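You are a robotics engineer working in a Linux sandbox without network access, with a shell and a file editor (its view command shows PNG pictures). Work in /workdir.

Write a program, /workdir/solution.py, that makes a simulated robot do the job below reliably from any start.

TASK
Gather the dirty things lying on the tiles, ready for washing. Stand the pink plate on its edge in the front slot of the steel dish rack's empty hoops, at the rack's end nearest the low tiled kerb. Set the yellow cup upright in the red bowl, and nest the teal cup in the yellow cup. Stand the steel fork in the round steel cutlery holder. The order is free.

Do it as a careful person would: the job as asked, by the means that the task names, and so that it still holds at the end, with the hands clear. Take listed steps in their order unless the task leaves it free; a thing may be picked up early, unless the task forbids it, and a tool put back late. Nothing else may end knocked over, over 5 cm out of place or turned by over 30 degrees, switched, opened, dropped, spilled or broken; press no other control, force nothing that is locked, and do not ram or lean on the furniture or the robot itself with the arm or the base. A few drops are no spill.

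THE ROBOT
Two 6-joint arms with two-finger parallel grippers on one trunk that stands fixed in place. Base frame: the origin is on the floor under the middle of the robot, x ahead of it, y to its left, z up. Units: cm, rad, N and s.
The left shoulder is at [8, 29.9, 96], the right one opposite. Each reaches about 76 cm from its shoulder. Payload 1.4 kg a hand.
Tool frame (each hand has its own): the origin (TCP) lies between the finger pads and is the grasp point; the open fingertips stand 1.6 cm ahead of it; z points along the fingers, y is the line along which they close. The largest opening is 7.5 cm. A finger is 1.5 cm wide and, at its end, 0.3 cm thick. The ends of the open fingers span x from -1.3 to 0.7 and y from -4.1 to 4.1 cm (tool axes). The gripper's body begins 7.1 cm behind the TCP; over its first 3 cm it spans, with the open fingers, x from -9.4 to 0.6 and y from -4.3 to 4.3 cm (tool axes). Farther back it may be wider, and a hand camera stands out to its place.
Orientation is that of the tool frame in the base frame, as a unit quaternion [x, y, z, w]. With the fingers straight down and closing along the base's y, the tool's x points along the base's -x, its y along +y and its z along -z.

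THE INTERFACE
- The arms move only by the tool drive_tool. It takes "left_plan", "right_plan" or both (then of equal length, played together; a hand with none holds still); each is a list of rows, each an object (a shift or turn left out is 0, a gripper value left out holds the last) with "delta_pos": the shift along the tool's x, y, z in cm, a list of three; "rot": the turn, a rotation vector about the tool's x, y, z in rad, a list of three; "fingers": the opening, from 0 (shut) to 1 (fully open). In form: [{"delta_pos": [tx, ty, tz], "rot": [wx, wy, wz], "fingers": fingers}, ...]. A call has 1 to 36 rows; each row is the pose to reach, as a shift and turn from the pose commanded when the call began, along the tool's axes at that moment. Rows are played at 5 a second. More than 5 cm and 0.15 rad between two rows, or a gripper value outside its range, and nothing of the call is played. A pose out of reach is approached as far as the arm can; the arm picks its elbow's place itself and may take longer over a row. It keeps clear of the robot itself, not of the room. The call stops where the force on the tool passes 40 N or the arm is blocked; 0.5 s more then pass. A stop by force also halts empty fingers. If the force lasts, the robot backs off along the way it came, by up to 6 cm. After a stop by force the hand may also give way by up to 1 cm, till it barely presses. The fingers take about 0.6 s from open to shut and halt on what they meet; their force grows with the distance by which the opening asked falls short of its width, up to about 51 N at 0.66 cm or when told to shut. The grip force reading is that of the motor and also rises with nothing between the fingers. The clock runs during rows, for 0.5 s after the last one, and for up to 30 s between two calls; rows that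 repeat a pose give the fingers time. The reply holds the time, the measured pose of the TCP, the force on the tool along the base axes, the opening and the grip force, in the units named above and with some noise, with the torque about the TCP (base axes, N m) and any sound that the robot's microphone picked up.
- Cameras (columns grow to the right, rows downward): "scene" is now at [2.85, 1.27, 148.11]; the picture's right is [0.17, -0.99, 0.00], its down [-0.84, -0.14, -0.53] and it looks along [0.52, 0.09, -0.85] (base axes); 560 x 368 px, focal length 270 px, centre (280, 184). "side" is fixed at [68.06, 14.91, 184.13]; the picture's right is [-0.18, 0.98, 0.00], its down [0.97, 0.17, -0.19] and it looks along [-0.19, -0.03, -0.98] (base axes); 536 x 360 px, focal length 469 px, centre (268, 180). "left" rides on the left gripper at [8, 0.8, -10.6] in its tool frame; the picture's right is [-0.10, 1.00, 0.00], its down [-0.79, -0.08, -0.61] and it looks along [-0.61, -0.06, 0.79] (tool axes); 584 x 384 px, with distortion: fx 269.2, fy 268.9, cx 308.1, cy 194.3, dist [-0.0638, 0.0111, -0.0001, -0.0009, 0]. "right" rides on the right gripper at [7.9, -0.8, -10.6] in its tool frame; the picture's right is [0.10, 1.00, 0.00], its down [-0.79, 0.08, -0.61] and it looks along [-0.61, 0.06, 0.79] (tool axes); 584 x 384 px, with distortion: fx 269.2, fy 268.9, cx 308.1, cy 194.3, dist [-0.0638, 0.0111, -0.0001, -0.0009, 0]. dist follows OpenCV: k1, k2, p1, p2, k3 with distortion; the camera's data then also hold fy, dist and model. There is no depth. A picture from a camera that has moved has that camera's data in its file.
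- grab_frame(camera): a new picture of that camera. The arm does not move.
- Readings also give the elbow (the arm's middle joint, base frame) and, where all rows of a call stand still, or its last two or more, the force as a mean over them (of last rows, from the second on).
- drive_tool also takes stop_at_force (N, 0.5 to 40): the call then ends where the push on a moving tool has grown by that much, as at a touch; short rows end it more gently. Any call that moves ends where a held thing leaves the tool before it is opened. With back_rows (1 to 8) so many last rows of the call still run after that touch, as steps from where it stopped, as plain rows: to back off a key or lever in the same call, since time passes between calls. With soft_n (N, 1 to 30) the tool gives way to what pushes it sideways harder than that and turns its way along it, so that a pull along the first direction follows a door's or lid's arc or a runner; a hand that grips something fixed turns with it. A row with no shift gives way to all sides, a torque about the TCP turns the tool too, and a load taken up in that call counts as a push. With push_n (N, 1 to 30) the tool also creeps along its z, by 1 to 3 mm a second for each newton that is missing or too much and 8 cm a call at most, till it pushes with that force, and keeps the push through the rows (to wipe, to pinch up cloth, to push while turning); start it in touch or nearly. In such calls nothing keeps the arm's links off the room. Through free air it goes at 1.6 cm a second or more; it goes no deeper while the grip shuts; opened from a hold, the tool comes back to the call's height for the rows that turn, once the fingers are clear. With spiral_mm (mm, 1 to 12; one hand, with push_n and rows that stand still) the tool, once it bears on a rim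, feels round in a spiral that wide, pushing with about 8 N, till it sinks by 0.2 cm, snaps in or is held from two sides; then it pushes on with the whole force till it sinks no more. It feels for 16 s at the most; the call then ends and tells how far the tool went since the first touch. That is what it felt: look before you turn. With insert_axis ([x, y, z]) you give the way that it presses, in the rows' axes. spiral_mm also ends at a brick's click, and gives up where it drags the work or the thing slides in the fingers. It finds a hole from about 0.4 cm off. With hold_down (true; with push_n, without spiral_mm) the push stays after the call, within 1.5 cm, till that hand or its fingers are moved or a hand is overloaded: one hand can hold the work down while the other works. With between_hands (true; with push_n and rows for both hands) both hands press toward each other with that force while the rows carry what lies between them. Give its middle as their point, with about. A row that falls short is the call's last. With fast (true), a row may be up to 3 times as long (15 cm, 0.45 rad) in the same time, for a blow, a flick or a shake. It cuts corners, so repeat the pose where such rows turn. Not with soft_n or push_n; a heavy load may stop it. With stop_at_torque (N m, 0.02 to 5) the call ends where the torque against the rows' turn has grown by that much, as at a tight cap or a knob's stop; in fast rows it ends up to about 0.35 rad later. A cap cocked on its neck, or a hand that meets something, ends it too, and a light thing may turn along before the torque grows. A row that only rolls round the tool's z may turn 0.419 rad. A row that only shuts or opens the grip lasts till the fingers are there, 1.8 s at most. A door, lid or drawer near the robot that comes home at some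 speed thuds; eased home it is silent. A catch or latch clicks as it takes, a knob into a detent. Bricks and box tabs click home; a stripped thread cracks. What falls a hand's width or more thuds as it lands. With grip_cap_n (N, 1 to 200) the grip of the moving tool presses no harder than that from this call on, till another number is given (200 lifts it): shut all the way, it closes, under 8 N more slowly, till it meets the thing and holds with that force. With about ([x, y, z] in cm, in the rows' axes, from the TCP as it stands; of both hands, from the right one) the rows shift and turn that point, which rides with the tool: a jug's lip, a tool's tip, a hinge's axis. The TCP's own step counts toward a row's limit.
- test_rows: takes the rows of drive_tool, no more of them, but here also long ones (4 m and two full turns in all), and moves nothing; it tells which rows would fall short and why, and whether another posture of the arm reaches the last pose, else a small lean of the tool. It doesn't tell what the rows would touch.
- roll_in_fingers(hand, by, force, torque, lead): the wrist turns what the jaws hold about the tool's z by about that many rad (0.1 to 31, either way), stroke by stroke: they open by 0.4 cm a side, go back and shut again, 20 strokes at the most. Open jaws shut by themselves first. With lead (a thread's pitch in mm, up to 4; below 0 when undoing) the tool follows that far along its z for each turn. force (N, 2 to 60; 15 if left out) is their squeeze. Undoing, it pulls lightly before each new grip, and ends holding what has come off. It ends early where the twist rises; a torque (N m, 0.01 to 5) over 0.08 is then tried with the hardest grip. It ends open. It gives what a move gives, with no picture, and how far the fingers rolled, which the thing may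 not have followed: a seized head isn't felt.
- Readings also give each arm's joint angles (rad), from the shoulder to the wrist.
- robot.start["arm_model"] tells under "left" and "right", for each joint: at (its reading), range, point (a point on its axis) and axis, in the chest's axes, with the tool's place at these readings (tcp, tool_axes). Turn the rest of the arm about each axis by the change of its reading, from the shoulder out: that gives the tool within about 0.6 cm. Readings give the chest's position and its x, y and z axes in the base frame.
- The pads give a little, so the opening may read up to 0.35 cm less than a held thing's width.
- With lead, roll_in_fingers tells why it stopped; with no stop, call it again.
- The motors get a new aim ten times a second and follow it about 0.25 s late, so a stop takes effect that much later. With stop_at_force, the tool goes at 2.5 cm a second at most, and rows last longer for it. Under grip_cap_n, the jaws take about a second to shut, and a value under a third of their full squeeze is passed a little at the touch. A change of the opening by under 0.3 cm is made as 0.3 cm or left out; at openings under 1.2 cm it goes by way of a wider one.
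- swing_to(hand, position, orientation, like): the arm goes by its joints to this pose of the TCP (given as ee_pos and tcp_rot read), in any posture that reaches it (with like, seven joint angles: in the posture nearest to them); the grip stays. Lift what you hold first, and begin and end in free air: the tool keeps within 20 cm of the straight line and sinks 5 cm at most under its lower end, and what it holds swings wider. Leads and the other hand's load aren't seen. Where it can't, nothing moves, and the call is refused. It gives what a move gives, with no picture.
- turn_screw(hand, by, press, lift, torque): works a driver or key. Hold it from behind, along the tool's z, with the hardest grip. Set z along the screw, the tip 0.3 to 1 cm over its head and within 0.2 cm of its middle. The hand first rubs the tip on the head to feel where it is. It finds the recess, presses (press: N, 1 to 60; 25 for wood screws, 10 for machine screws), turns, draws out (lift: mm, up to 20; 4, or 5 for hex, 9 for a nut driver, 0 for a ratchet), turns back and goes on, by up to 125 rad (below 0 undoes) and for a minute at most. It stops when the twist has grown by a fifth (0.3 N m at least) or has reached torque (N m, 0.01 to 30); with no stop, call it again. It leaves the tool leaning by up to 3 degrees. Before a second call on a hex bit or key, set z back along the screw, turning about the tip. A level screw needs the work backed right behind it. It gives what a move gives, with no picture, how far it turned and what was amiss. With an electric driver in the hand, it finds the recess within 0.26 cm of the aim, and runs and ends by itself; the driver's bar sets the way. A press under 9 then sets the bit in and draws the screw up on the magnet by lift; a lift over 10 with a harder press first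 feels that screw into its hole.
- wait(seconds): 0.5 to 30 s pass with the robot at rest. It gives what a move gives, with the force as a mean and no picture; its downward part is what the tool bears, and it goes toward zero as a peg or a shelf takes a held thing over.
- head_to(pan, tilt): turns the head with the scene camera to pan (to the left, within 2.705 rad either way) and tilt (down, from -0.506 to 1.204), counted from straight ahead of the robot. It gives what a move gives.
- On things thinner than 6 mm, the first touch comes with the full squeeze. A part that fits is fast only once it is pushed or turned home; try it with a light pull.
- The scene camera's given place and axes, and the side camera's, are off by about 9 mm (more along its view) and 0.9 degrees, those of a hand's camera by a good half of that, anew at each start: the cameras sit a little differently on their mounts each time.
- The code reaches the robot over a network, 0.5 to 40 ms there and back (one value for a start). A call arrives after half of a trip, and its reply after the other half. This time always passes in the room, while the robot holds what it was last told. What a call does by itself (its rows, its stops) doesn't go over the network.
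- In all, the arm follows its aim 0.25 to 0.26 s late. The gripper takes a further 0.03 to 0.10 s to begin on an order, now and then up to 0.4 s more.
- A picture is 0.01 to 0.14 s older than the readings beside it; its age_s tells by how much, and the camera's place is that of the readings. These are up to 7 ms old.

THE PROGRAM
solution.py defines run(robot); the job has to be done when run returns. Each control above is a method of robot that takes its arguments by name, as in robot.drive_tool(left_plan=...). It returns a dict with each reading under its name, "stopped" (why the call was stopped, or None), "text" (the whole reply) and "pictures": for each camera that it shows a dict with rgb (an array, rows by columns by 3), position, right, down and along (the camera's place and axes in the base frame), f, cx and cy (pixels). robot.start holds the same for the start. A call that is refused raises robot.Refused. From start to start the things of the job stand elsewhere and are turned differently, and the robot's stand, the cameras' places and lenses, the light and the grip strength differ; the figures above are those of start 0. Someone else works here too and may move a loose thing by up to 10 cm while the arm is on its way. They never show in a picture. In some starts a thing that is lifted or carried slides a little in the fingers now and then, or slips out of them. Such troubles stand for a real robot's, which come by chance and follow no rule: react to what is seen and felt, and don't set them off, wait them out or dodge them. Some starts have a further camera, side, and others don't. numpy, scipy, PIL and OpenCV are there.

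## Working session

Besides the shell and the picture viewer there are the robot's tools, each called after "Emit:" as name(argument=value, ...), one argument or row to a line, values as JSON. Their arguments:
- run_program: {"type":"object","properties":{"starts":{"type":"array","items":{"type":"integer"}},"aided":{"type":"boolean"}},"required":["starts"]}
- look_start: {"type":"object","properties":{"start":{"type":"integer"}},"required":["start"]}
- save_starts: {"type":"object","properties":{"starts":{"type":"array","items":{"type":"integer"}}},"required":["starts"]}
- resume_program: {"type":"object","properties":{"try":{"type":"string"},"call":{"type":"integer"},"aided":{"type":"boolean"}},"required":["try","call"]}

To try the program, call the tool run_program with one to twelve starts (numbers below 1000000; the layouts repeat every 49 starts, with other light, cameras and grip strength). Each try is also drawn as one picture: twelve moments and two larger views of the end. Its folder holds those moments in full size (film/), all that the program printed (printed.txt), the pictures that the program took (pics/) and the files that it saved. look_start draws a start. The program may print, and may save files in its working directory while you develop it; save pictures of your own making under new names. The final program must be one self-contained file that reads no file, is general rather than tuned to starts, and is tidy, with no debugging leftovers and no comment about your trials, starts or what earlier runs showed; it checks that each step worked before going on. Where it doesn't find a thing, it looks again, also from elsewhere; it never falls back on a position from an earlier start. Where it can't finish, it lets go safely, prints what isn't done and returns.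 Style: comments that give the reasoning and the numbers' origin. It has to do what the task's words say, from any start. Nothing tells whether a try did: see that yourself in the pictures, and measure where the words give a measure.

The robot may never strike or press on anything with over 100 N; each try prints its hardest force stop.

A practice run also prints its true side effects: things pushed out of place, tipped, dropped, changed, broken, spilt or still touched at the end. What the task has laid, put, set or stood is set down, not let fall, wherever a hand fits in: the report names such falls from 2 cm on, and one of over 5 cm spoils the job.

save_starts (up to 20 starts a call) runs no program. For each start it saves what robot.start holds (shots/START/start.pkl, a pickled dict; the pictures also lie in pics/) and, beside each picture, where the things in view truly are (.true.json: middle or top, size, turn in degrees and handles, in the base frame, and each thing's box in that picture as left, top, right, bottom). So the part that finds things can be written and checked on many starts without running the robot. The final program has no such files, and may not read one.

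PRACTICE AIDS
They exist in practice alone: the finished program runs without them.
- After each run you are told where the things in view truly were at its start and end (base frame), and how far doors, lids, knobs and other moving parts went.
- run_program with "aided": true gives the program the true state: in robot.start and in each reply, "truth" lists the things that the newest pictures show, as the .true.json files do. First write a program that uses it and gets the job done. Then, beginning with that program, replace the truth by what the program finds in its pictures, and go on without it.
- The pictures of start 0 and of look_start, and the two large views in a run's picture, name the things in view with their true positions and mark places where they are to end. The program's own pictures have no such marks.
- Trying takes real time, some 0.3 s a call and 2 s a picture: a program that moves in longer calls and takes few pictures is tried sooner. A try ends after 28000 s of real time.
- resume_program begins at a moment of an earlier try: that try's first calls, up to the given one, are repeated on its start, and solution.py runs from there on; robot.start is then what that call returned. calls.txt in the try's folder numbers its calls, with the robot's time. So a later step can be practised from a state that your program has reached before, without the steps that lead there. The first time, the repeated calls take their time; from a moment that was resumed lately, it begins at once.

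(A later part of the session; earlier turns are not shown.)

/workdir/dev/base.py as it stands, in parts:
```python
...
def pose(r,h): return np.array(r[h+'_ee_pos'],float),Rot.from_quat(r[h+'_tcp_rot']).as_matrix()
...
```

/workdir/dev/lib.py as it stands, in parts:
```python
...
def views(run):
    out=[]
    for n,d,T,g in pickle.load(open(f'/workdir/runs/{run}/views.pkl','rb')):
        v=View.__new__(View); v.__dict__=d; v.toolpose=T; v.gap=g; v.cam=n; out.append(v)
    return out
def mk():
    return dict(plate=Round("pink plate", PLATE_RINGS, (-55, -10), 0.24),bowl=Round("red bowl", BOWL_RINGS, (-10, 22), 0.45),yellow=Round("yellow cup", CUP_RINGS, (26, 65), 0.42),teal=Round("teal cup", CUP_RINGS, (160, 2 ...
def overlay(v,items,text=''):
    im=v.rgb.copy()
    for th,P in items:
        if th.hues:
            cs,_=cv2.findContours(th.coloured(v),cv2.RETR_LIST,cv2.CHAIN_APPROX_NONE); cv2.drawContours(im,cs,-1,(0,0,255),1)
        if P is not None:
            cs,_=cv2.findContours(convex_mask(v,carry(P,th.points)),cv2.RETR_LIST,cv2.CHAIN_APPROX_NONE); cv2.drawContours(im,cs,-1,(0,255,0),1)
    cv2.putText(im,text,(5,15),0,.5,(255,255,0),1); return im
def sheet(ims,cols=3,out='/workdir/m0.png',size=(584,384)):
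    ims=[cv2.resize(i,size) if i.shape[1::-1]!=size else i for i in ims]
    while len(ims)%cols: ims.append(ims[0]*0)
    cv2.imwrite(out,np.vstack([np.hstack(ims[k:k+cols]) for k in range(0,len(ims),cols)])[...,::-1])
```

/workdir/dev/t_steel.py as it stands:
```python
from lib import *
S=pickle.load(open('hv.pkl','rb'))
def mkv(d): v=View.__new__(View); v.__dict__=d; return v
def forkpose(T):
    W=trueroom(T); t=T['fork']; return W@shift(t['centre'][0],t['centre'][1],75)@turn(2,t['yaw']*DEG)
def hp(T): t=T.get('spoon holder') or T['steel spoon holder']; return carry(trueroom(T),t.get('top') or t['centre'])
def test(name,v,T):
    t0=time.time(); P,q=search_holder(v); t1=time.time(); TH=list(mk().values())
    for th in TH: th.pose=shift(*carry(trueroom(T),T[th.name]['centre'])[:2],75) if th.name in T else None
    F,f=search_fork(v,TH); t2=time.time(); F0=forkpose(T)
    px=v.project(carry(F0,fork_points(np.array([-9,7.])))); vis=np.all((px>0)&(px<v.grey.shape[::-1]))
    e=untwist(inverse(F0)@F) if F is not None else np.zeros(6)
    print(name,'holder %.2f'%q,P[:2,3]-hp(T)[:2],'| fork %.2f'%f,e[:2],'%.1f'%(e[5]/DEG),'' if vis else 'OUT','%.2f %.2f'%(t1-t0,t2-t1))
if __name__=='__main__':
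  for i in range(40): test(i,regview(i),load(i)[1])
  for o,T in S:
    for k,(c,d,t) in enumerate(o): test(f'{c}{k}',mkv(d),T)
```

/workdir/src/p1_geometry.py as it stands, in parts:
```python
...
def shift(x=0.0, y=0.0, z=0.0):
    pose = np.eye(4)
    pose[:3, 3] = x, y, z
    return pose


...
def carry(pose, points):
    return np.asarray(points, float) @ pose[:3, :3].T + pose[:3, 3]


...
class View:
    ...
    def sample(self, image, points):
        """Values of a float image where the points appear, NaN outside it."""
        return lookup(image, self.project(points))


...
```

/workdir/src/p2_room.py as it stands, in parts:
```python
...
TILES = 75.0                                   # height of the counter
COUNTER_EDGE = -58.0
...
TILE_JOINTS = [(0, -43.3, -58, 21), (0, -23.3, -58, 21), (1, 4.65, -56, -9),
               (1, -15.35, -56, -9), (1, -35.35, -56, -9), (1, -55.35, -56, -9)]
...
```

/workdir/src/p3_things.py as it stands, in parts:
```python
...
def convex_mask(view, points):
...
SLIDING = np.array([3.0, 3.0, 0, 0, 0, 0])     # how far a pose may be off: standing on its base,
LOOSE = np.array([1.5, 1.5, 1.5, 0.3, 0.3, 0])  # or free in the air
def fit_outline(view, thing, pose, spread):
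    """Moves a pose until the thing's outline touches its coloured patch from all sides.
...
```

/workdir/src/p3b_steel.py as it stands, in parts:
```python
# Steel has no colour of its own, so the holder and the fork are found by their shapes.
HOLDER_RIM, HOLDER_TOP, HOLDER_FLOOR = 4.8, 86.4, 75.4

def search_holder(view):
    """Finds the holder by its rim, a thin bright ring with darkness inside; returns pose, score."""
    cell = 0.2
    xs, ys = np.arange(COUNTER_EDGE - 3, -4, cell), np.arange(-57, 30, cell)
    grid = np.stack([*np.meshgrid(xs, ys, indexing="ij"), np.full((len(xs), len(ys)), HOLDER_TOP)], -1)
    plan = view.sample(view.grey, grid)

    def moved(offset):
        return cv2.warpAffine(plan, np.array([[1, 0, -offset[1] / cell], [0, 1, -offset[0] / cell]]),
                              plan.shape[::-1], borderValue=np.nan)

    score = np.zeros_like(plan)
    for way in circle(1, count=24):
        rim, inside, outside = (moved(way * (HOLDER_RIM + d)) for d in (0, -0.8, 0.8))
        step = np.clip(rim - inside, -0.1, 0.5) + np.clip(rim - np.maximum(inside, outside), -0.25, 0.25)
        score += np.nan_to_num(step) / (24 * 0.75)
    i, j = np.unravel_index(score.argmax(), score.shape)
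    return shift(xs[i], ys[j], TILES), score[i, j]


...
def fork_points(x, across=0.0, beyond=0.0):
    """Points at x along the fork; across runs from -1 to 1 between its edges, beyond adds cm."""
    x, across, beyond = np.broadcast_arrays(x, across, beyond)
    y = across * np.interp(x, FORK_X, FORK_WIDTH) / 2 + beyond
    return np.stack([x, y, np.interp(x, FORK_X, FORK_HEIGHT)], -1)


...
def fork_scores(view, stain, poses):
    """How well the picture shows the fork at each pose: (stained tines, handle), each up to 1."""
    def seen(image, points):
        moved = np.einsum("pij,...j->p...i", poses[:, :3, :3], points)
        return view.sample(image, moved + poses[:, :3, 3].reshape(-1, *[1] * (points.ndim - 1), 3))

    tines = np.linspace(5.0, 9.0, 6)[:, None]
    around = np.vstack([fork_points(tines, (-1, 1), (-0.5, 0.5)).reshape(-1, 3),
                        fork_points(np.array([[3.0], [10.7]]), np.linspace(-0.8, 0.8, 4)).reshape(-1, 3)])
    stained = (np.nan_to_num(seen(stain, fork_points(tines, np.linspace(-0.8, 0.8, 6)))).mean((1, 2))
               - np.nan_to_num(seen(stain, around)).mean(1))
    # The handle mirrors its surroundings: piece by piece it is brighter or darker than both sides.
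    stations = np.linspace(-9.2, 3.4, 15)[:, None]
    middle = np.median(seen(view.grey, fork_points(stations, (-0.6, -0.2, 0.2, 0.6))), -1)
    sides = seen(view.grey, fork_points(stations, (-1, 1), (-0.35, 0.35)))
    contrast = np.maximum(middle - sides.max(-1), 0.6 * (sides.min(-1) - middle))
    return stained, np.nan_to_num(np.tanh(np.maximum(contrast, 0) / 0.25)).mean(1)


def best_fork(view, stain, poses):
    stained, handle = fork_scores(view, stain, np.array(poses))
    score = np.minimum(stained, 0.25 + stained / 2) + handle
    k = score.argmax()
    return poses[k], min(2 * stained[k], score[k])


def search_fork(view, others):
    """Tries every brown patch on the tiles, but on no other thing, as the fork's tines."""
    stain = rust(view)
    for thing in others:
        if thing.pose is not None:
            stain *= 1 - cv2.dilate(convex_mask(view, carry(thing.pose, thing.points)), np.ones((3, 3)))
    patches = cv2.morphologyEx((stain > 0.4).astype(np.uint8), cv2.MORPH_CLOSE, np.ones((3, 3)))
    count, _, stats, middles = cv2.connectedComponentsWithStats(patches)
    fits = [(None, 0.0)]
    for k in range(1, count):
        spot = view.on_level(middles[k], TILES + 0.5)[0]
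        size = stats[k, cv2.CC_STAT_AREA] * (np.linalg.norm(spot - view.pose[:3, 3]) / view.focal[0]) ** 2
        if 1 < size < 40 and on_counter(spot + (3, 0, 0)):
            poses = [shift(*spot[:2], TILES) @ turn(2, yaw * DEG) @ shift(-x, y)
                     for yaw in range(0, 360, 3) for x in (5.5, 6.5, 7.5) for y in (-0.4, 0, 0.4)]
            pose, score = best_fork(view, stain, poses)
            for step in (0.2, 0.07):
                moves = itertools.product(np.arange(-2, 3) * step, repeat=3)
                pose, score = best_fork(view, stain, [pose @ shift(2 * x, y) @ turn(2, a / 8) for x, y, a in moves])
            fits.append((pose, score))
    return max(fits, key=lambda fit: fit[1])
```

View /workdir/m0.png

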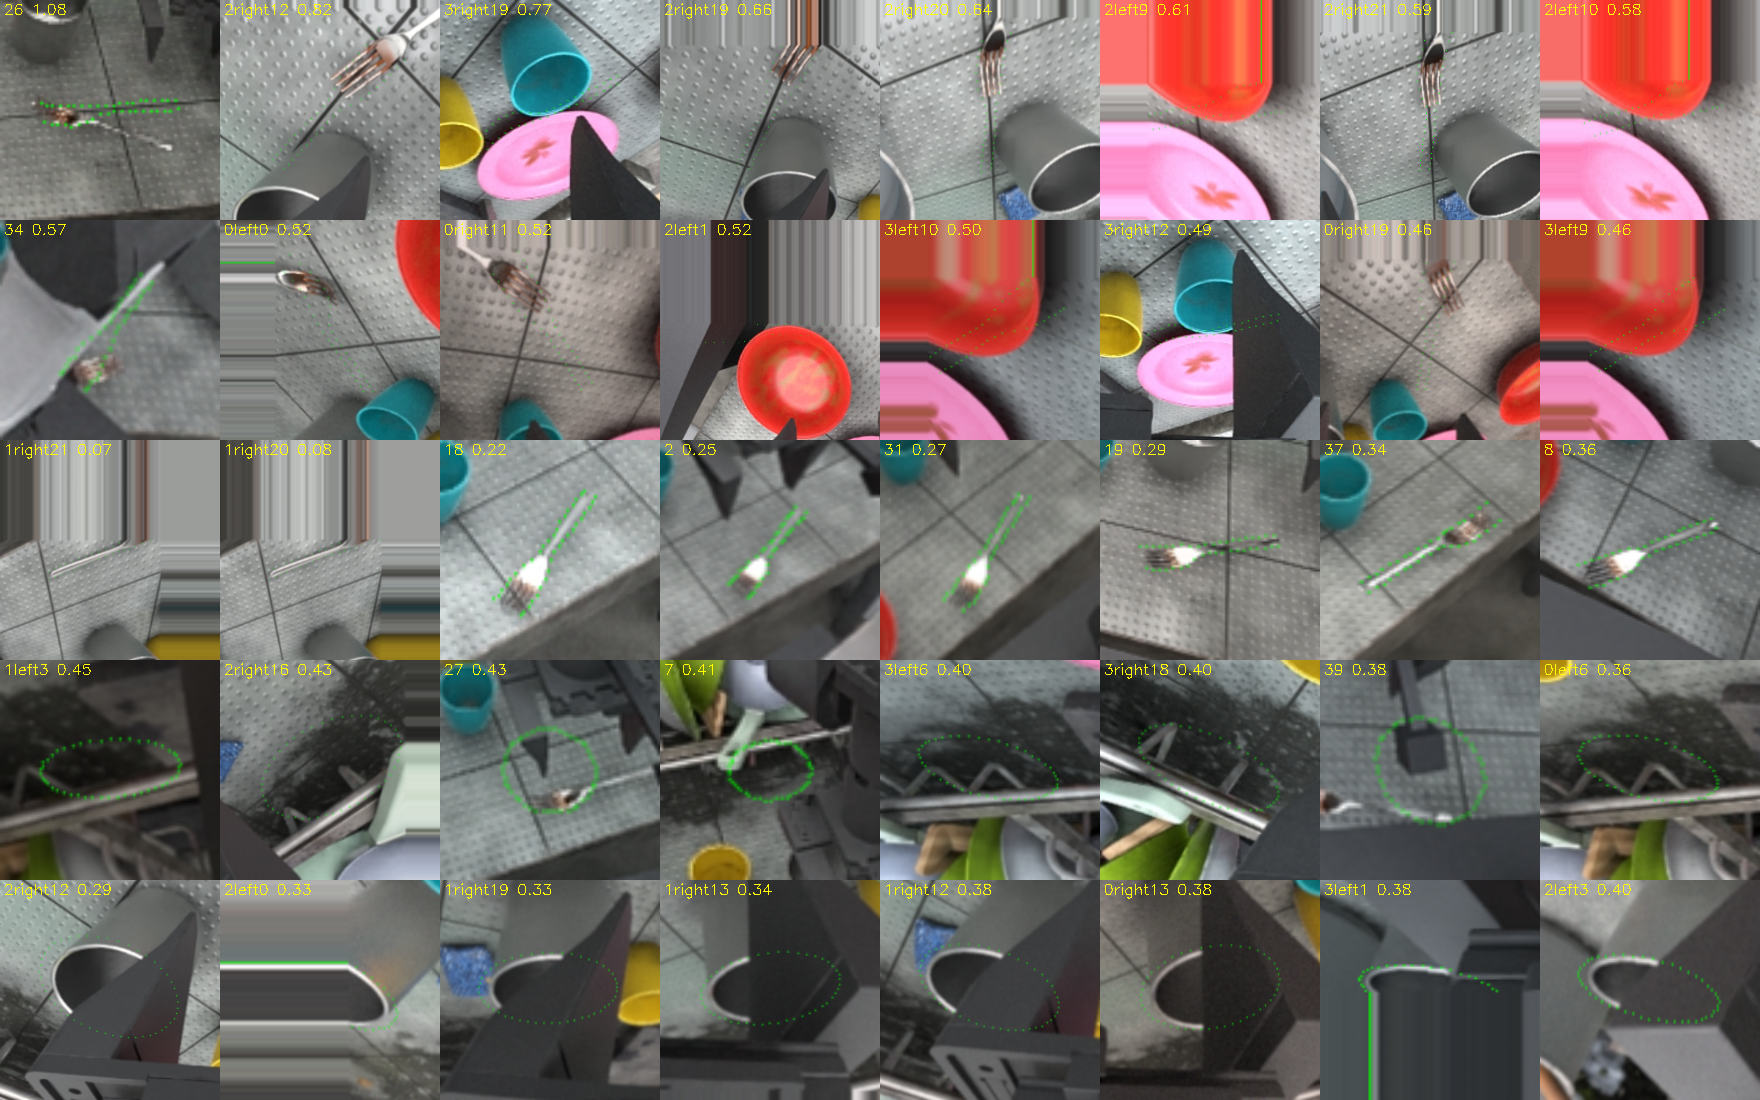

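```bash
cd /workdir && python3 - <<'E'
p='src/p3b_steel.py'; s=open(p).read()
s=s.replace("HOLDER_RIM, HOLDER_TOP, HOLDER_FLOOR = 4.8, 86.4, 75.4","HOLDER_RIM, HOLDER_TOP, HOLDER_FLOOR = 4.8, 86.5, 75.4")
s=s.replace("np.arange(COUNTER_EDGE - 3, -4, cell)","np.arange(COUNTER_EDGE - 3, -11, cell)")
s=s.replace("""        step = np.clip(rim - inside, -0.1, 0.5) + np.clip(rim - np.maximum(inside, outside), -0.25, 0.25)
        score += np.nan_to_num(step) / (24 * 0.75)
""","""        ring = np.minimum((rim - inside - 0.1) / 0.3, (rim - outside + 0.15) / 0.3)
        score += np.nan_to_num(np.clip(ring, 0, 1) + 0.1 * np.tanh(ring / 3)) / 24
""")
s=s.replace("""    def seen(image, points):
        moved = np.einsum("pij,...j->p...i", poses[:, :3, :3], points)
        return view.sample(image, moved + poses[:, :3, 3].reshape(-1, *[1] * (points.ndim - 1), 3))
""","""    def placed(points):
        turned = np.einsum("pij,...j->p...i", poses[:, :3, :3], points)
        return turned + poses[:, :3, 3].reshape(-1, *[1] * (points.ndim - 1), 3)

    def seen(image, points):
        return view.sample(image, placed(points))
""")
s=s.replace("""    contrast = np.maximum(middle - sides.max(-1), 0.6 * (sides.min(-1) - middle))
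""","""    eye, spine = view.pose[:3, 3], placed(fork_points(stations[:, 0]))
    behind = eye + (spine - eye) * (eye[2] - TILES) / (eye[2] - spine[..., 2:])
    off_joints = np.min([np.abs(behind[..., axis] - place) for axis, place, _, _ in TILE_JOINTS], 0) > 0.4
    contrast = np.maximum(middle - sides.max(-1), 0.6 * off_joints * (sides.min(-1) - middle))
""")
s=s.replace("""    score = np.minimum(stained, 0.25 + stained / 2) + handle
    k = score.argmax()
    return poses[k], min(2 * stained[k], score[k])
""","""    score = np.sqrt(np.maximum(stained, 0)) * handle
    return poses[score.argmax()], score.max()
""")
s=s.replace("""            stain *= 1 - cv2.dilate(convex_mask(view, carry(thing.pose, thing.points)), np.ones((3, 3)))
""","""            stain *= 1 - convex_mask(view, carry(thing.pose, thing.points * (1.15, 1.15, 1)))
""")
open(p,'w').write(s)
E
cd dev; python3 t_steel2.py
```

```text
74 [0.13 0.14 0.15 0.19 0.2  0.2  0.21 0.22 0.22 0.22 0.22 0.27 0.27 0.28 0.28 0.29 0.29 0.31 0.32 0.33 0.34 0.36 0.37 0.37 0.37 0.37 0.38 0.38 0.39 0.39 0.39 0.39 0.4
 0.4  0.4  0.4  0.42 0.42 0.42 0.43 0.43 0.44 0.44 0.44 0.44 0.45 0.45 0.46 0.47 0.47 0.47 0.48 0.48 0.48 0.49 0.5  0.5  0.5  0.51 0.51 0.52 0.52 0.52 0.54 0.55 0.56
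 0.56 0.57 0.57 0.59 0.6  0.62 0.63 0.65]
12 [0.09 0.1  0.11 0.11 0.12 0.13 0.13 0.17 0.18 0.18 0.23 0.23]
84 [0.25 0.3  0.3  0.32 0.32 0.33 0.34 0.34 0.35 0.37 0.39 0.39 0.4  0.43 0.43 0.45 0.46 0.46 0.46 0.47 0.47 0.48 0.48 0.49 0.49 0.49 0.5  0.51 0.52 0.53 0.53 0.53 0.54
 0.55 0.55 0.56 0.57 0.57 0.58 0.58 0.59 0.61 0.61 0.63 0.63 0.64 0.64 0.66 0.66 0.67 0.67 0.67 0.67 0.68 0.68 0.68 0.69 0.7  0.7  0.72 0.72 0.73 0.73 0.73 0.73 0.74
 0.74 0.74 0.76 0.76 0.77 0.77 0.79 0.81 0.81 0.81 0.83 0.84 0.84 0.85 0.85 0.87 0.88 0.9 ]
44 [0.18 0.2  0.2  0.21 0.21 0.21 0.21 0.21 0.21 0.22 0.22 0.22 0.24 0.25 0.25 0.26 0.26 0.26 0.26 0.26 0.26 0.26 0.26 0.27 0.27 0.27 0.27 0.28 0.28 0.28 0.29 0.29 0.3
 0.31 0.31 0.32 0.32 0.33 0.34 0.34 0.36 0.36 0.42 0.44]
[[0.41 0.1  0.57]
 [1.13 0.31 2.24]
 [1.94 0.75 3.48]]
```

View /workdir/m0.png

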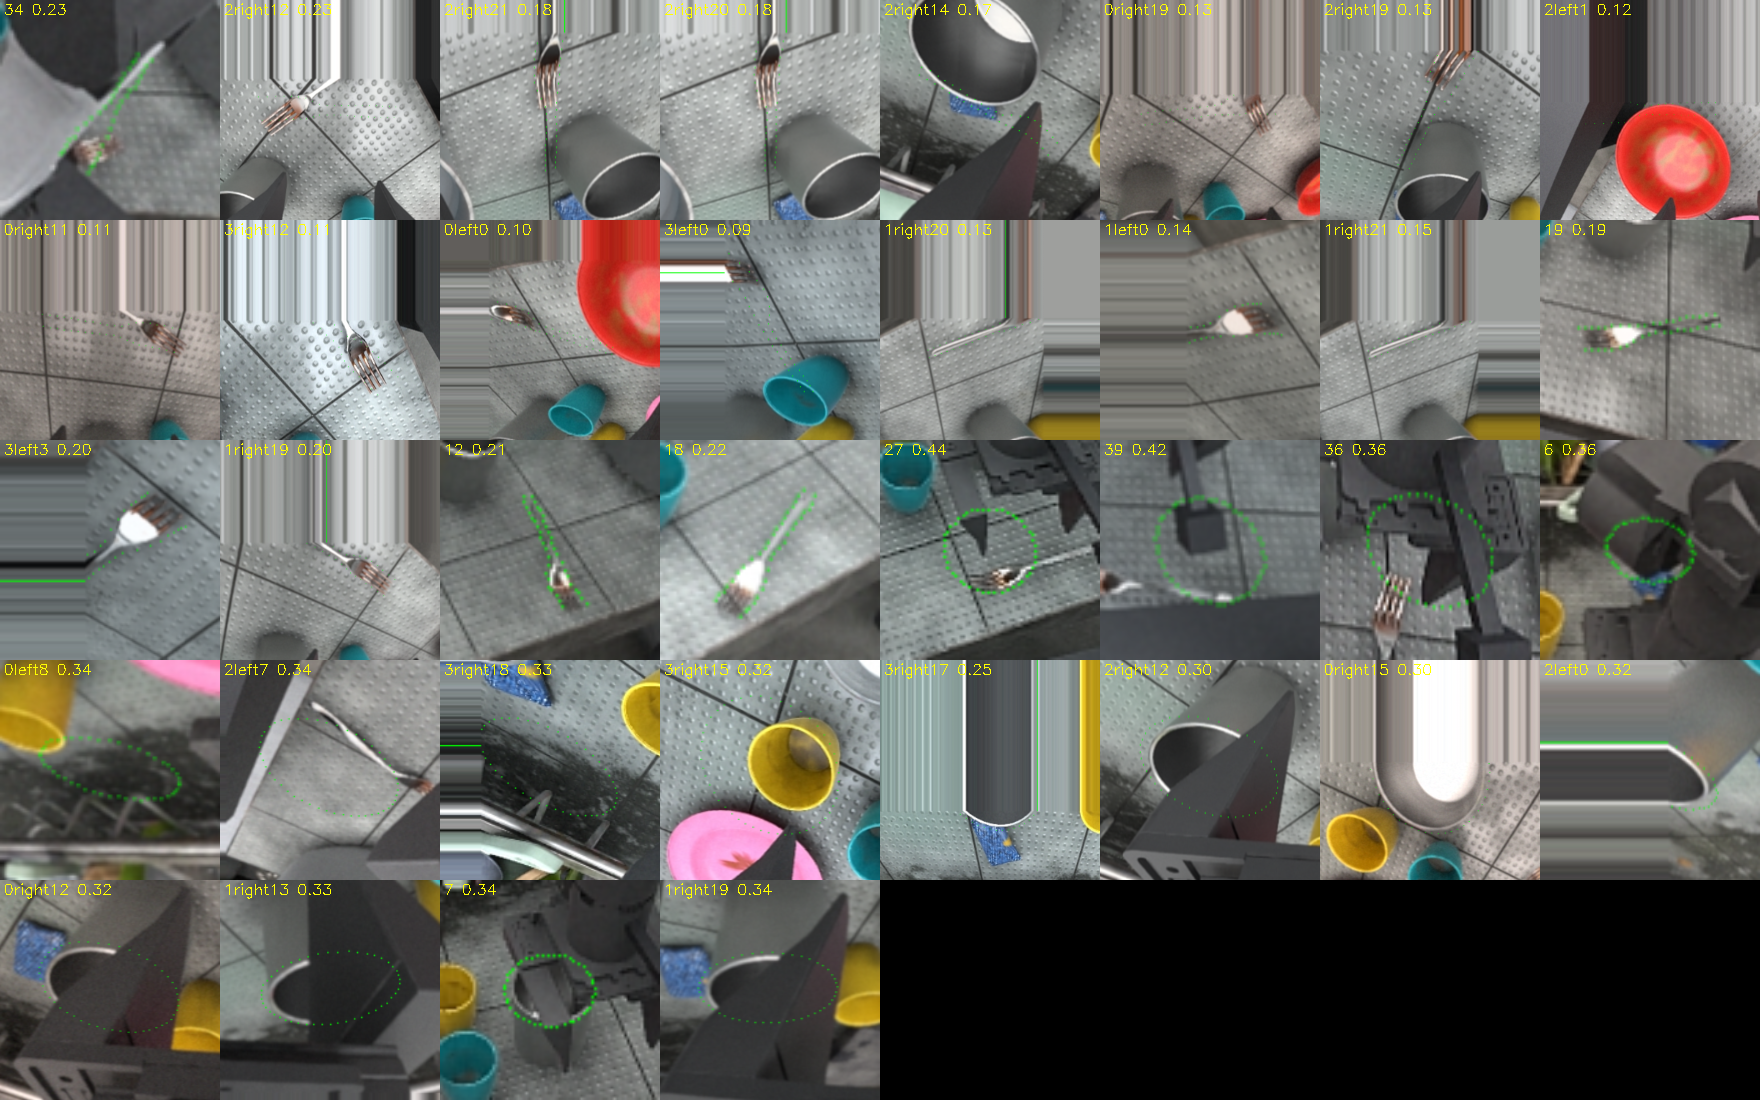

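```bash
cd /workdir && python3 - <<'E'
p='src/p3b_steel.py'; s=open(p).read()
s=s.replace("""        ring = np.minimum((rim - inside - 0.1) / 0.3, (rim - outside + 0.15) / 0.3)
""","""        ring = np.min([rim - inside - 0.1, rim - outside + 0.15, 2 * (tiles - inside)], 0) / 0.3
""")
s=s.replace("""    def moved(offset):""","""    tiles = np.median(np.r_[plan[~np.isnan(plan)], 0])

    def moved(offset):""").replace("""plan = view.sample(view.grey, grid)

    tiles""","""plan = view.sample(view.grey, grid)
    tiles""")
open(p,'w').write(s)
E
cd dev; python3 t_steel2.py | tail -9; cut -c1-200 ../runs/006_start25/log.txt; cut -c1-220 ../runs/009_start25/log.txt
```

```text
12 [0.09 0.1  0.11 0.11 0.12 0.13 0.13 0.17 0.18 0.18 0.23 0.23]
82 [0.25 0.26 0.29 0.32 0.32 0.33 0.34 0.34 0.34 0.35 0.36 0.38 0.39 0.39 0.39 0.42 0.43 0.43 0.44 0.45 0.46 0.46 0.46 0.47 0.47 0.47 0.48 0.49 0.49 0.5  0.51 0.52 0.52
 0.52 0.53 0.54 0.55 0.55 0.56 0.57 0.57 0.57 0.57 0.58 0.59 0.6  0.61 0.62 0.63 0.64 0.64 0.65 0.66 0.66 0.67 0.67 0.67 0.67 0.68 0.68 0.69 0.7  0.71 0.72 0.73 0.73
 0.74 0.76 0.76 0.77 0.79 0.8  0.81 0.81 0.83 0.83 0.83 0.84 0.85 0.85 0.87 0.87]
46 [0.18 0.19 0.2  0.2  0.2  0.2  0.2  0.2  0.21 0.21 0.21 0.21 0.21 0.21 0.21 0.21 0.22 0.22 0.22 0.23 0.24 0.24 0.24 0.24 0.24 0.24 0.24 0.25 0.25 0.25 0.26 0.26 0.26
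 0.26 0.27 0.3  0.3  0.31 0.31 0.33 0.33 0.33 0.34 0.34 0.36 0.39]
[[0.41 0.1  0.57]
 [1.13 0.31 2.24]
 [1.94 0.75 3.48]]
   t=4.2 left 11 rows at [-67.59  28.56 102.07] err [ 0.04  0.14 -0.06] 0.6 deg F [1.8 0.2 0.9] gap 7.49 0.0 slack 0.08  
  overview 0
pink plate [-29.12   7.24] q 1.00 err [0.33 0.42]
red bowl [-49.28   4.13] q 0.67 err [0.19 0.24]
yellow cup [-29.37 -10.34] q 0.90 err [0.6  0.28]
teal cup [-40.62 -11.05] q 0.81 err [0.4  0.33]
yellow cup plan (np.float64(1.0561460059981216), 1, -1, 20, 120, 40)
   t=10.5 left 21 rows at [-43.49  -9.11  94.14] err [0.01 0.14 0.07] 0.3 deg F [-5.3  2.3 -0.9] gap 7.49 0.1 slack 0.56  
  look 1 left sd 0.23
   t=13.5 left 10 rows at [-30.96  -7.55  87.43] err [ 0.16 -0.24  0.23] 0.4 deg F [-8.3  2.3 -1.2] gap 4.01 0.2 slack 0.45  
  look 2 left sd 0.20
refit [ 5.9  -0.28  0.  ] 0.05555555555555555
   t=15.5 left 6 rows at [-25.11  -7.5   85.63] err [0.11 0.09 0.43] 1.0 deg F [ 0.8 -0.8  0.3] gap 4.01 0.1 slack 0.15  
   t=16.3 left 1 rows at [-25.16  -7.55  85.14] err [ 0.06  0.04 -0.06] 0.4 deg F [ 2.2 -0.6  0.3] gap 4.01 0.1 slack 0.16  
   t=17.4 left 3 rows at [-25.24  -7.45  81.84] err [-0.01  0.14 -0.36] 0.6 deg F [ 3.8 -1.9  0.2] gap 4.01 0.1 slack 0.21  
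   t=18.1 left 1 rows at [-25.46  -7.63  81.57] err [-0.24 -0.04 -0.63] 0.7 deg F [-11.1   3.    0.7] gap 4.01 0.1 slack 0.23  
   t=18.9 left 1 rows at [-25.29  -7.51  81.82] err [-0.07  0.08 -0.38] 0.4 deg F [-0.9  0.9 -1.8] gap 4.01 0.0 slack 0.23  
   t=19.6 left 1 rows at [-25.21  -7.56  82.11] err [ 0.01  0.03 -0.09] 0.1 deg F [ 6.5 -1.8 -1.3] gap 4.01 0.1 slack 0.22  
   t=22.2 fingers 0 -> 0.5 24.9 [-25.17  -7.61  82.81] F [ 0.9 -0.3  0.1]  
  TRUTH yellow cup {'c': array([-22.51, -10.4 ,  79.8 ]), 'tilt': 6, 'yaw': -37.0, 'z': [75.4, 84.3], 'size': [7.4, 7.2, 8.0]}
   t=23.6 left 4 rows at [-25.04  -7.69  87.27] err [ 0.13 -0.07  0.46] 0.6 deg F [-7.8  1.8 -0.2] gap 0.5 25.0 slack 0.08  
  look 3 left sd 0.21
in hand [-23.02 -11.    81.67] z-axis [-0.1   0.08  0.99] tilt 7.7 0.041666666666666664 [ 0.12 -0.28  1.5  -0.08 -0.09 -0.  ]
  TRUTH yellow cup {'c': array([-21.84, -10.68,  83.9 ]), 'tilt': 6, 'yaw': -37.0, 'z': [79.5, 88.4], 'size': [7.4, 7.2, 8.0]}
   t=26.9 left 13 rows at [-46.62   6.11  91.77] err [ 0.1   0.16 -0.31] 0.7 deg F [ 5.4 -1.2  0.7] gap 0.5 24.9 slack 0.64  
  look 4 left sd 0.19
in hand [-49.3    4.19  85.51] z-axis [ 0.02 -0.01  1.  ] tilt 1.4 0.8055555555555556 [ 0.1  -0.11 -0.24 -0.01  0.01 -0.  ]
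  TRUTH yellow cup {'c': array([-48.86,   3.93,  89.  ]), 'tilt': 1, 'yaw': -117.0, 'z': [84.9, 93.1], 'size': [7.4, 7.2, 8.0]}
target refit [-0.52 -0.18  0.  ] 0.19444444444444445
   t=28.2 left 3 rows at [-46.83   6.1   89.51] err [-0.11 -0.02  0.17] 0.2 deg F [2.3 0.1 1.2] gap 0.5 24.9 slack 0.76  
   t=29.9 left 6 rows at [-46.43   6.08  83.61] err [ 0.29 -0.04  0.27] 0.6 deg F [-0.5 -0.5  1.6] gap 0.5 25.0 slack 0.84  
   t=30.7 left 1 rows at [-46.72   6.06  83.34] err [-0.01 -0.06  0.  ] 0.4 deg F [-0.1  0.   1.3] gap 0.5 25.0 slack 0.83  
  TRUTH yellow cup {'c': array([-48.97,   3.84,  80.6 ]), 'tilt': 2, 'yaw': -117.0, 'z': [76.4, 84.7], 'size': [7.4, 7.2, 8.0]}
   t=31.5 left 1 rows at [-46.66   6.12  82.8 ] err [ 0.05 -0.    0.46] 0.4 deg F [-1.9 -0.2  4.8] gap 0.5 25.7 slack 0.82  
  TRUTH yellow cup {'c': array([-48.97,   3.84,  80.  ]), 'tilt': 1, 'yaw': -117.0, 'z': [76.0, 84.1], 'size': [7.4, 7.2, 8.0]}
  look 5 left sd 0.20
   t=32.7 fingers 2.5 -> 2.52 0.0 [-46.9    6.08  82.26] F [ 0.1 -0.3  1.2]  
  TRUTH yellow cup {'c': array([-48.87,   3.83,  80.  ]), 'tilt': 0, 'yaw': -117.0, 'z': [76.0, 84.0], 'size': [7.4, 7.2, 8.0]}
   t=34.3 left 5 rows at [-47.18   6.13  86.54] err [-0.28  0.04 -0.72] 0.7 deg F [-0.4 -0.4 -1. ] gap 2.52 0.0 slack 0.85  
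  look 6 left sd 0.16
after [-48.91   2.57  76.8 ] z-axis [-0.05  0.25  0.97] tilt 14.9 0.18055555555555555
  TRUTH yellow cup {'c': array([-48.87,   3.83,  80.  ]), 'tilt': 0, 'yaw': -117.0, 'z': [76.0, 84.0], 'size': [7.4, 7.2, 8.0]}
  TRUTH red bowl {'c': array([-49.46,   3.89,  78.2 ]), 'tilt': 0, 'yaw': -90.0, 'z': [75.0, 81.5], 'size': [15.8, 15.4, 6.5]}
teal cup plan (np.float64(1.0808903424389278), 1, 1, 20, 180, 280)
   t=36.7 left 8 rows at [-43.95 -10.56  87.87] err [0.17 0.48 0.67] 1.1 deg F [-0.4 -0.4  0.1] gap 4.01 0.0 slack 0.75  
  look 7 left sd 0.12
refit [-0.39 -0.52  0.  ] 0.20833333333333334
   t=38.0 left 3 rows at [-44.06 -11.89  85.63] err [ 0.45 -0.32  0.43] 1.4 deg F [ 3.  -0.1  0.4] gap 4.01 0.1 slack 0.78  
   t=38.7 left 1 rows at [-44.5  -11.71  85.11] err [ 0.01 -0.14 -0.09] 0.3 deg F [1.  0.4 1.6] gap 4.01 0.1 slack 0.78  
   t=39.9 left 3 rows at [-44.64 -11.52  82.28] err [-0.13  0.05  0.08] 0.1 deg F [-1.   1.4  2.1] gap 4.01 0.1 slack 0.81  
   t=43.1 fingers 0 -> 0.48 24.1 [-44.74 -11.57  81.95] F [0.6 0.  1.1]  
  TRUTH teal cup {'c': array([-41.05, -11.67,  79.2 ]), 'tilt': 5, 'yaw': 3.0, 'z': [74.9, 83.6], 'size': [7.4, 7.2, 8.0]}
   t=44.5 left 4 rows at [-45.03 -11.28  85.01] err [-0.29  0.29 -0.95] 1.6 deg F [ 3.5 -1.5 -3. ] gap 0.48 23.9 slack 0.78  
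  look 8 left sd 0.12
in hand [-41.34 -10.97  78.64] z-axis [-0.07 -0.02  1.  ] tilt 4.2 0.1527777777777778 [ 0.37  0.13  0.95 -0.   -0.1   0.  ]
  TRUTH teal cup {'c': array([-41.51, -11.32,  82.2 ]), 'tilt': 4, 'yaw': 3.0, 'z': [77.9, 86.5], 'size': [7.4, 7.2, 8.0]}
   t=48.4 left 16 rows at [-48.5    0.65  96.02] err [ 0.07 -0.31  0.42] 1.3 deg F [-1.2 -1.  -1.7] gap 0.48 24.8 slack 0.55  
  look 9 left sd 0.11
in hand [-48.39   3.71  89.47] z-axis [-0.1   0.02  0.99] tilt 5.9 0.3194444444444444 [-0.14 -0.72  0.07 -0.09  0.02 -0.  ]
  TRUTH teal cup {'c': array([-48.54,   4.1 ,  93.  ]), 'tilt': 2, 'yaw': 101.0, 'z': [88.8, 97.1], 'size': [7.4, 7.2, 8.0]}
target refit [ 0.46 -0.37  0.  ] 0.20833333333333334
   t=49.7 left 3 rows at [-48.71   1.12  92.83] err [0.   0.18 0.33] 0.9 deg F [-3.2  0.1 -0.3] gap 0.48 24.5 slack 0.58  
   t=50.5 left 1 rows at [-48.87   1.01  92.34] err [-0.15  0.06 -0.16] 0.6 deg F [-0.3 -0.4  0.6] gap 0.48 24.0 slack 0.57  
   t=52.0 left 5 rows at [-48.43   0.96  87.38] err [0.28 0.01 0.89] 0.4 deg F [ 2.  -1.5  7.9] gap 0.5 25.0 slack 0.79  
   t=52.7 left 1 rows at [-48.45   0.9   87.34] err [ 0.27 -0.05  0.84] 0.7 deg F [ 2.1 -0.9 12.9] gap 0.5 26.1 slack 0.80  
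   t=53.5 left 1 rows at [-48.39   0.87  87.32] err [ 0.32 -0.08  0.82] 1.3 deg F [-3.3  1.7 18.3] gap 0.53 26.7 slack 0.81  
   t=54.2 left 1 rows at [-48.37   0.87  87.27] err [ 0.35 -0.08  0.77] 1.3 deg F [-3.1 -0.2 22.4] gap 0.53 27.1 slack 0.81  
  TRUTH teal cup {'c': array([-48.69,   4.51,  84.5 ]), 'tilt': 5, 'yaw': 103.0, 'z': [80.1, 89.0], 'size': [7.4, 7.2, 8.0]}
   t=55.7 left 2 rows at [-47.66   0.8   86.44] err [ 1.05 -0.15  0.94] 2.8 deg F [-3.5 -0.6 27.5] gap 0.7 28.0 slack 0.87  
  TRUTH teal cup {'c': array([-48.01,   4.34,  84.7 ]), 'tilt': 9, 'yaw': 104.0, 'z': [79.9, 89.5], 'size': [7.4, 7.2, 8.0]}
  look 10 left sd 0.10
   t=57.0 fingers 2.5 -> 2.5 0.0 [-48.66   0.92  83.5 ] F [ 1.2 -0.9  6.8]  
  TRUTH teal cup {'c': array([-48.32,   4.27,  84.6 ]), 'tilt': 6, 'yaw': 106.0, 'z': [80.0, 89.1], 'size': [7.4, 7.2, 8.0]}
   t=58.6 left 5 rows at [-49.88   1.19  86.76] err [-1.22  0.27 -1.74] 3.5 deg F [ 0.9 -0.7 -1.2] gap 2.5 0.0 slack 0.73  
  look 11 left sd 0.09
after [-48.82   4.7   80.85] z-axis [-0.08 -0.07  0.99] tilt 6.0 0.05555555555555555
  TRUTH teal cup {'c': array([-49.3 ,   4.48,  84.5 ]), 'tilt': 4, 'yaw': 107.0, 'z': [80.1, 88.9], 'size': [7.4, 7.2, 8.0]}
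  TRUTH yellow cup {'c': array([-49.3 ,   4.48,  80.  ]), 'tilt': 0, 'yaw': -150.0, 'z': [76.0, 84.0], 'size': [7.4, 7.2, 8.0]}
   t=62.1 left 14 rows at [-68.07  31.75 101.66] err [-0.06 -0.22 -0.51] 1.4 deg F [ 0.2 -1.7 -2.9] gap 2.5 0.0 slack 0.09  
  overview 12
   t=4.0 left 11 rows at [-67.61  28.57 102.07] err [ 0.01  0.15 -0.06] 0.8 deg F [1.8 0.8 1.3] gap 7.49 0.0 slack 0.08  
  overview 0
pink plate [-29.56   6.75] q 1.00 err [-0.12 -0.06]
red bowl [-49.65   3.63] q 0.96 err [-0.19 -0.26]
yellow cup [-29.77 -10.82] q 1.00 err [ 0.21 -0.2 ]
teal cup [-40.9  -11.46] q 1.00 err [ 0.11 -0.08]
[[ -1.    -1.     0.3    1.    90.     0.   350.    28.  ]
 [  0.74   0.74   0.3    1.   -90.    30.   130.    28.  ]
 [-10.7   -1.    -1.    -1.    90.     0.   350.    28.  ]
 [-10.7   -1.    -1.    -1.   -90.     0.   350.    28.  ]]
   t=10.2 left 21 rows at [-43.34  -9.05  94.04] err [ 0.16  0.2  -0.02] 0.3 deg F [-6.   2.6 -1.3] gap 7.49 0.1 slack 0.56  
  look 1 left sd 0.23
   t=14.4 left 16 rows at [-38.55  18.09  83.56] err [0.42 0.14 0.43] 1.2 deg F [-0.5 -0.9  2.2] gap 3.07 0.2 slack 0.47  
  look 2 left sd 0.62
refit [-0.41  0.55  0.  ] 0.5138888888888888
   t=15.9 left 4 rows at [-38.5   17.49  79.84] err [-0.15  0.19  0.06] 0.5 deg F [-0.4  0.6  2.4] gap 3.07 0.1 slack 0.46  
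   t=16.6 left 1 rows at [-38.55  17.15  79.56] err [-0.2  -0.14 -0.22] 0.5 deg F [-1.4 -1.2 -1. ] gap 3.07 0.1 slack 0.46  
   t=17.4 left 1 rows at [-38.31  17.21  79.66] err [ 0.05 -0.08 -0.11] 0.3 deg F [-1.5 -1.8  0.1] gap 3.07 0.1 slack 0.46  
   t=19.1 left 6 rows at [-35.3   14.02  78.13] err [0.27 0.04 0.65] 1.1 deg F [-0.7  0.1  3.4] gap 3.07 0.1 slack 0.48  
  TRUTH pink plate {'c': array([-29.45,   6.82,  76.7 ]), 'tilt': 0, 'yaw': -90.0, 'z': [75.0, 78.5], 'size': [21.4, 20.9, 3.5]}
   t=20.5 fingers 0 -> 0.41 57.7 [-35.1   13.88  78.66] F [0.1 1.2 1.3]  
   t=22.1 left 5 rows at [-35.73  13.69  82.74] err [-0.63 -0.19 -1.91] 3.5 deg F [-3.3 -2.1 -1.3] gap 0.38 56.7 slack 0.50  
  look 3 left sd 0.58
in hand [-29.88   6.69  80.35] [-30.01   6.8   78.65] z-axis [ 0.08 -0.06  0.99] tilt 5.8 0.6111111111111112 held [-0.07 -0.6   9.83] [ 0.   -0.92 -0.38] angle -22.4
  TRUTH pink plate {'c': array([-30.08,   6.58,  80.6 ]), 'tilt': 7, 'yaw': -90.0, 'z': [77.2, 84.0], 'size': [21.4, 20.9, 3.5]}
   t=27.8 left 25 rows at [-18.85   4.2  111.59] err [-0.16 -0.2  -0.76] 1.8 deg F [ 2.7  0.  -1.4] gap 0.31 56.9 slack 0.59  
  look 4 left sd 0.21
in hand [-11.77  -0.45 106.98] [-10.58  -0.38 108.2 ] z-axis [-0.7  -0.04 -0.71] tilt 135.5 0.5972222222222222 held [ 0.13 -0.07  9.92] [-0.01 -0.95 -0.32] angle -18.9
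  TRUTH pink plate {'c': array([-11.8 ,  -0.37, 106.8 ]), 'tilt': 136, 'yaw': 12.0, 'z': [97.3, 116.2], 'size': [21.4, 20.9, 3.5]}
  overview 5
   t=30.6 left 9 rows at [-12.46   4.17 113.16] err [-0.38 -0.15  1.77] 1.8 deg F [ 3.8 -0.3  1.3] gap 0.29 57.3 slack 0.20  
   t=31.8 left 3 rows at [-12.18   4.37 111.59] err [-0.1   0.06  0.2 ] 0.3 deg F [-0.1  0.2  1.3] gap 0.29 56.6 slack 0.20  
want [ -5.7   -0.3  106.04]
  TRUTH pink plate {'c': array([ -5.29,  -0.55, 105.6 ]), 'tilt': 130, 'yaw': 13.0, 'z': [95.1, 116.0], 'size': [21.4, 20.9, 3.5]}
```

```bash
cd /workdir/dev && cat > t_cupv.py <<'E'
from lib import *
V=views('006_start25'); TH=mk(); ims=[]
for k,n,P,sp in [(2,'yellow',shift(-29.4,-10.3,75),SLIDING),(3,'yellow',shift(-22,-10.7,79.9),LOOSE/3),(4,'yellow',shift(-48.9,3.9,85),LOOSE/3),(4,'bowl',shift(-49.3,4.1,75),SLIDING),(6,'yellow',shift(-48.9,3.8,76),SLIDING),(7,'teal',shift(-40.6,-11,75),SLIDING),(8,'teal',shift(-41.5,-11.3,78.2),LOOSE/3),(9,'teal',shift(-48.5,4.1,89),LOOSE/3),(9,'yellow',shift(-48.9,3.8,76),SLIDING),(11,'teal',shift(-49.3,4.5,80.5),LOOSE/3),(11,'yellow',shift(-49.3,4.5,76),SLIDING),(11,'bowl',shift(-49.3,4,75),SLIDING)]:
    Q,q=fit_outline(V[k],TH[n],P,sp); ims.append(overlay(V[k],[(TH[n],Q)],f'{k} {n} {q:.2f} {Q[:3,3]-P[:3,3]}'))
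sheet(ims,3)
E
python3 t_cupv.py
```

```text
(no output)
```

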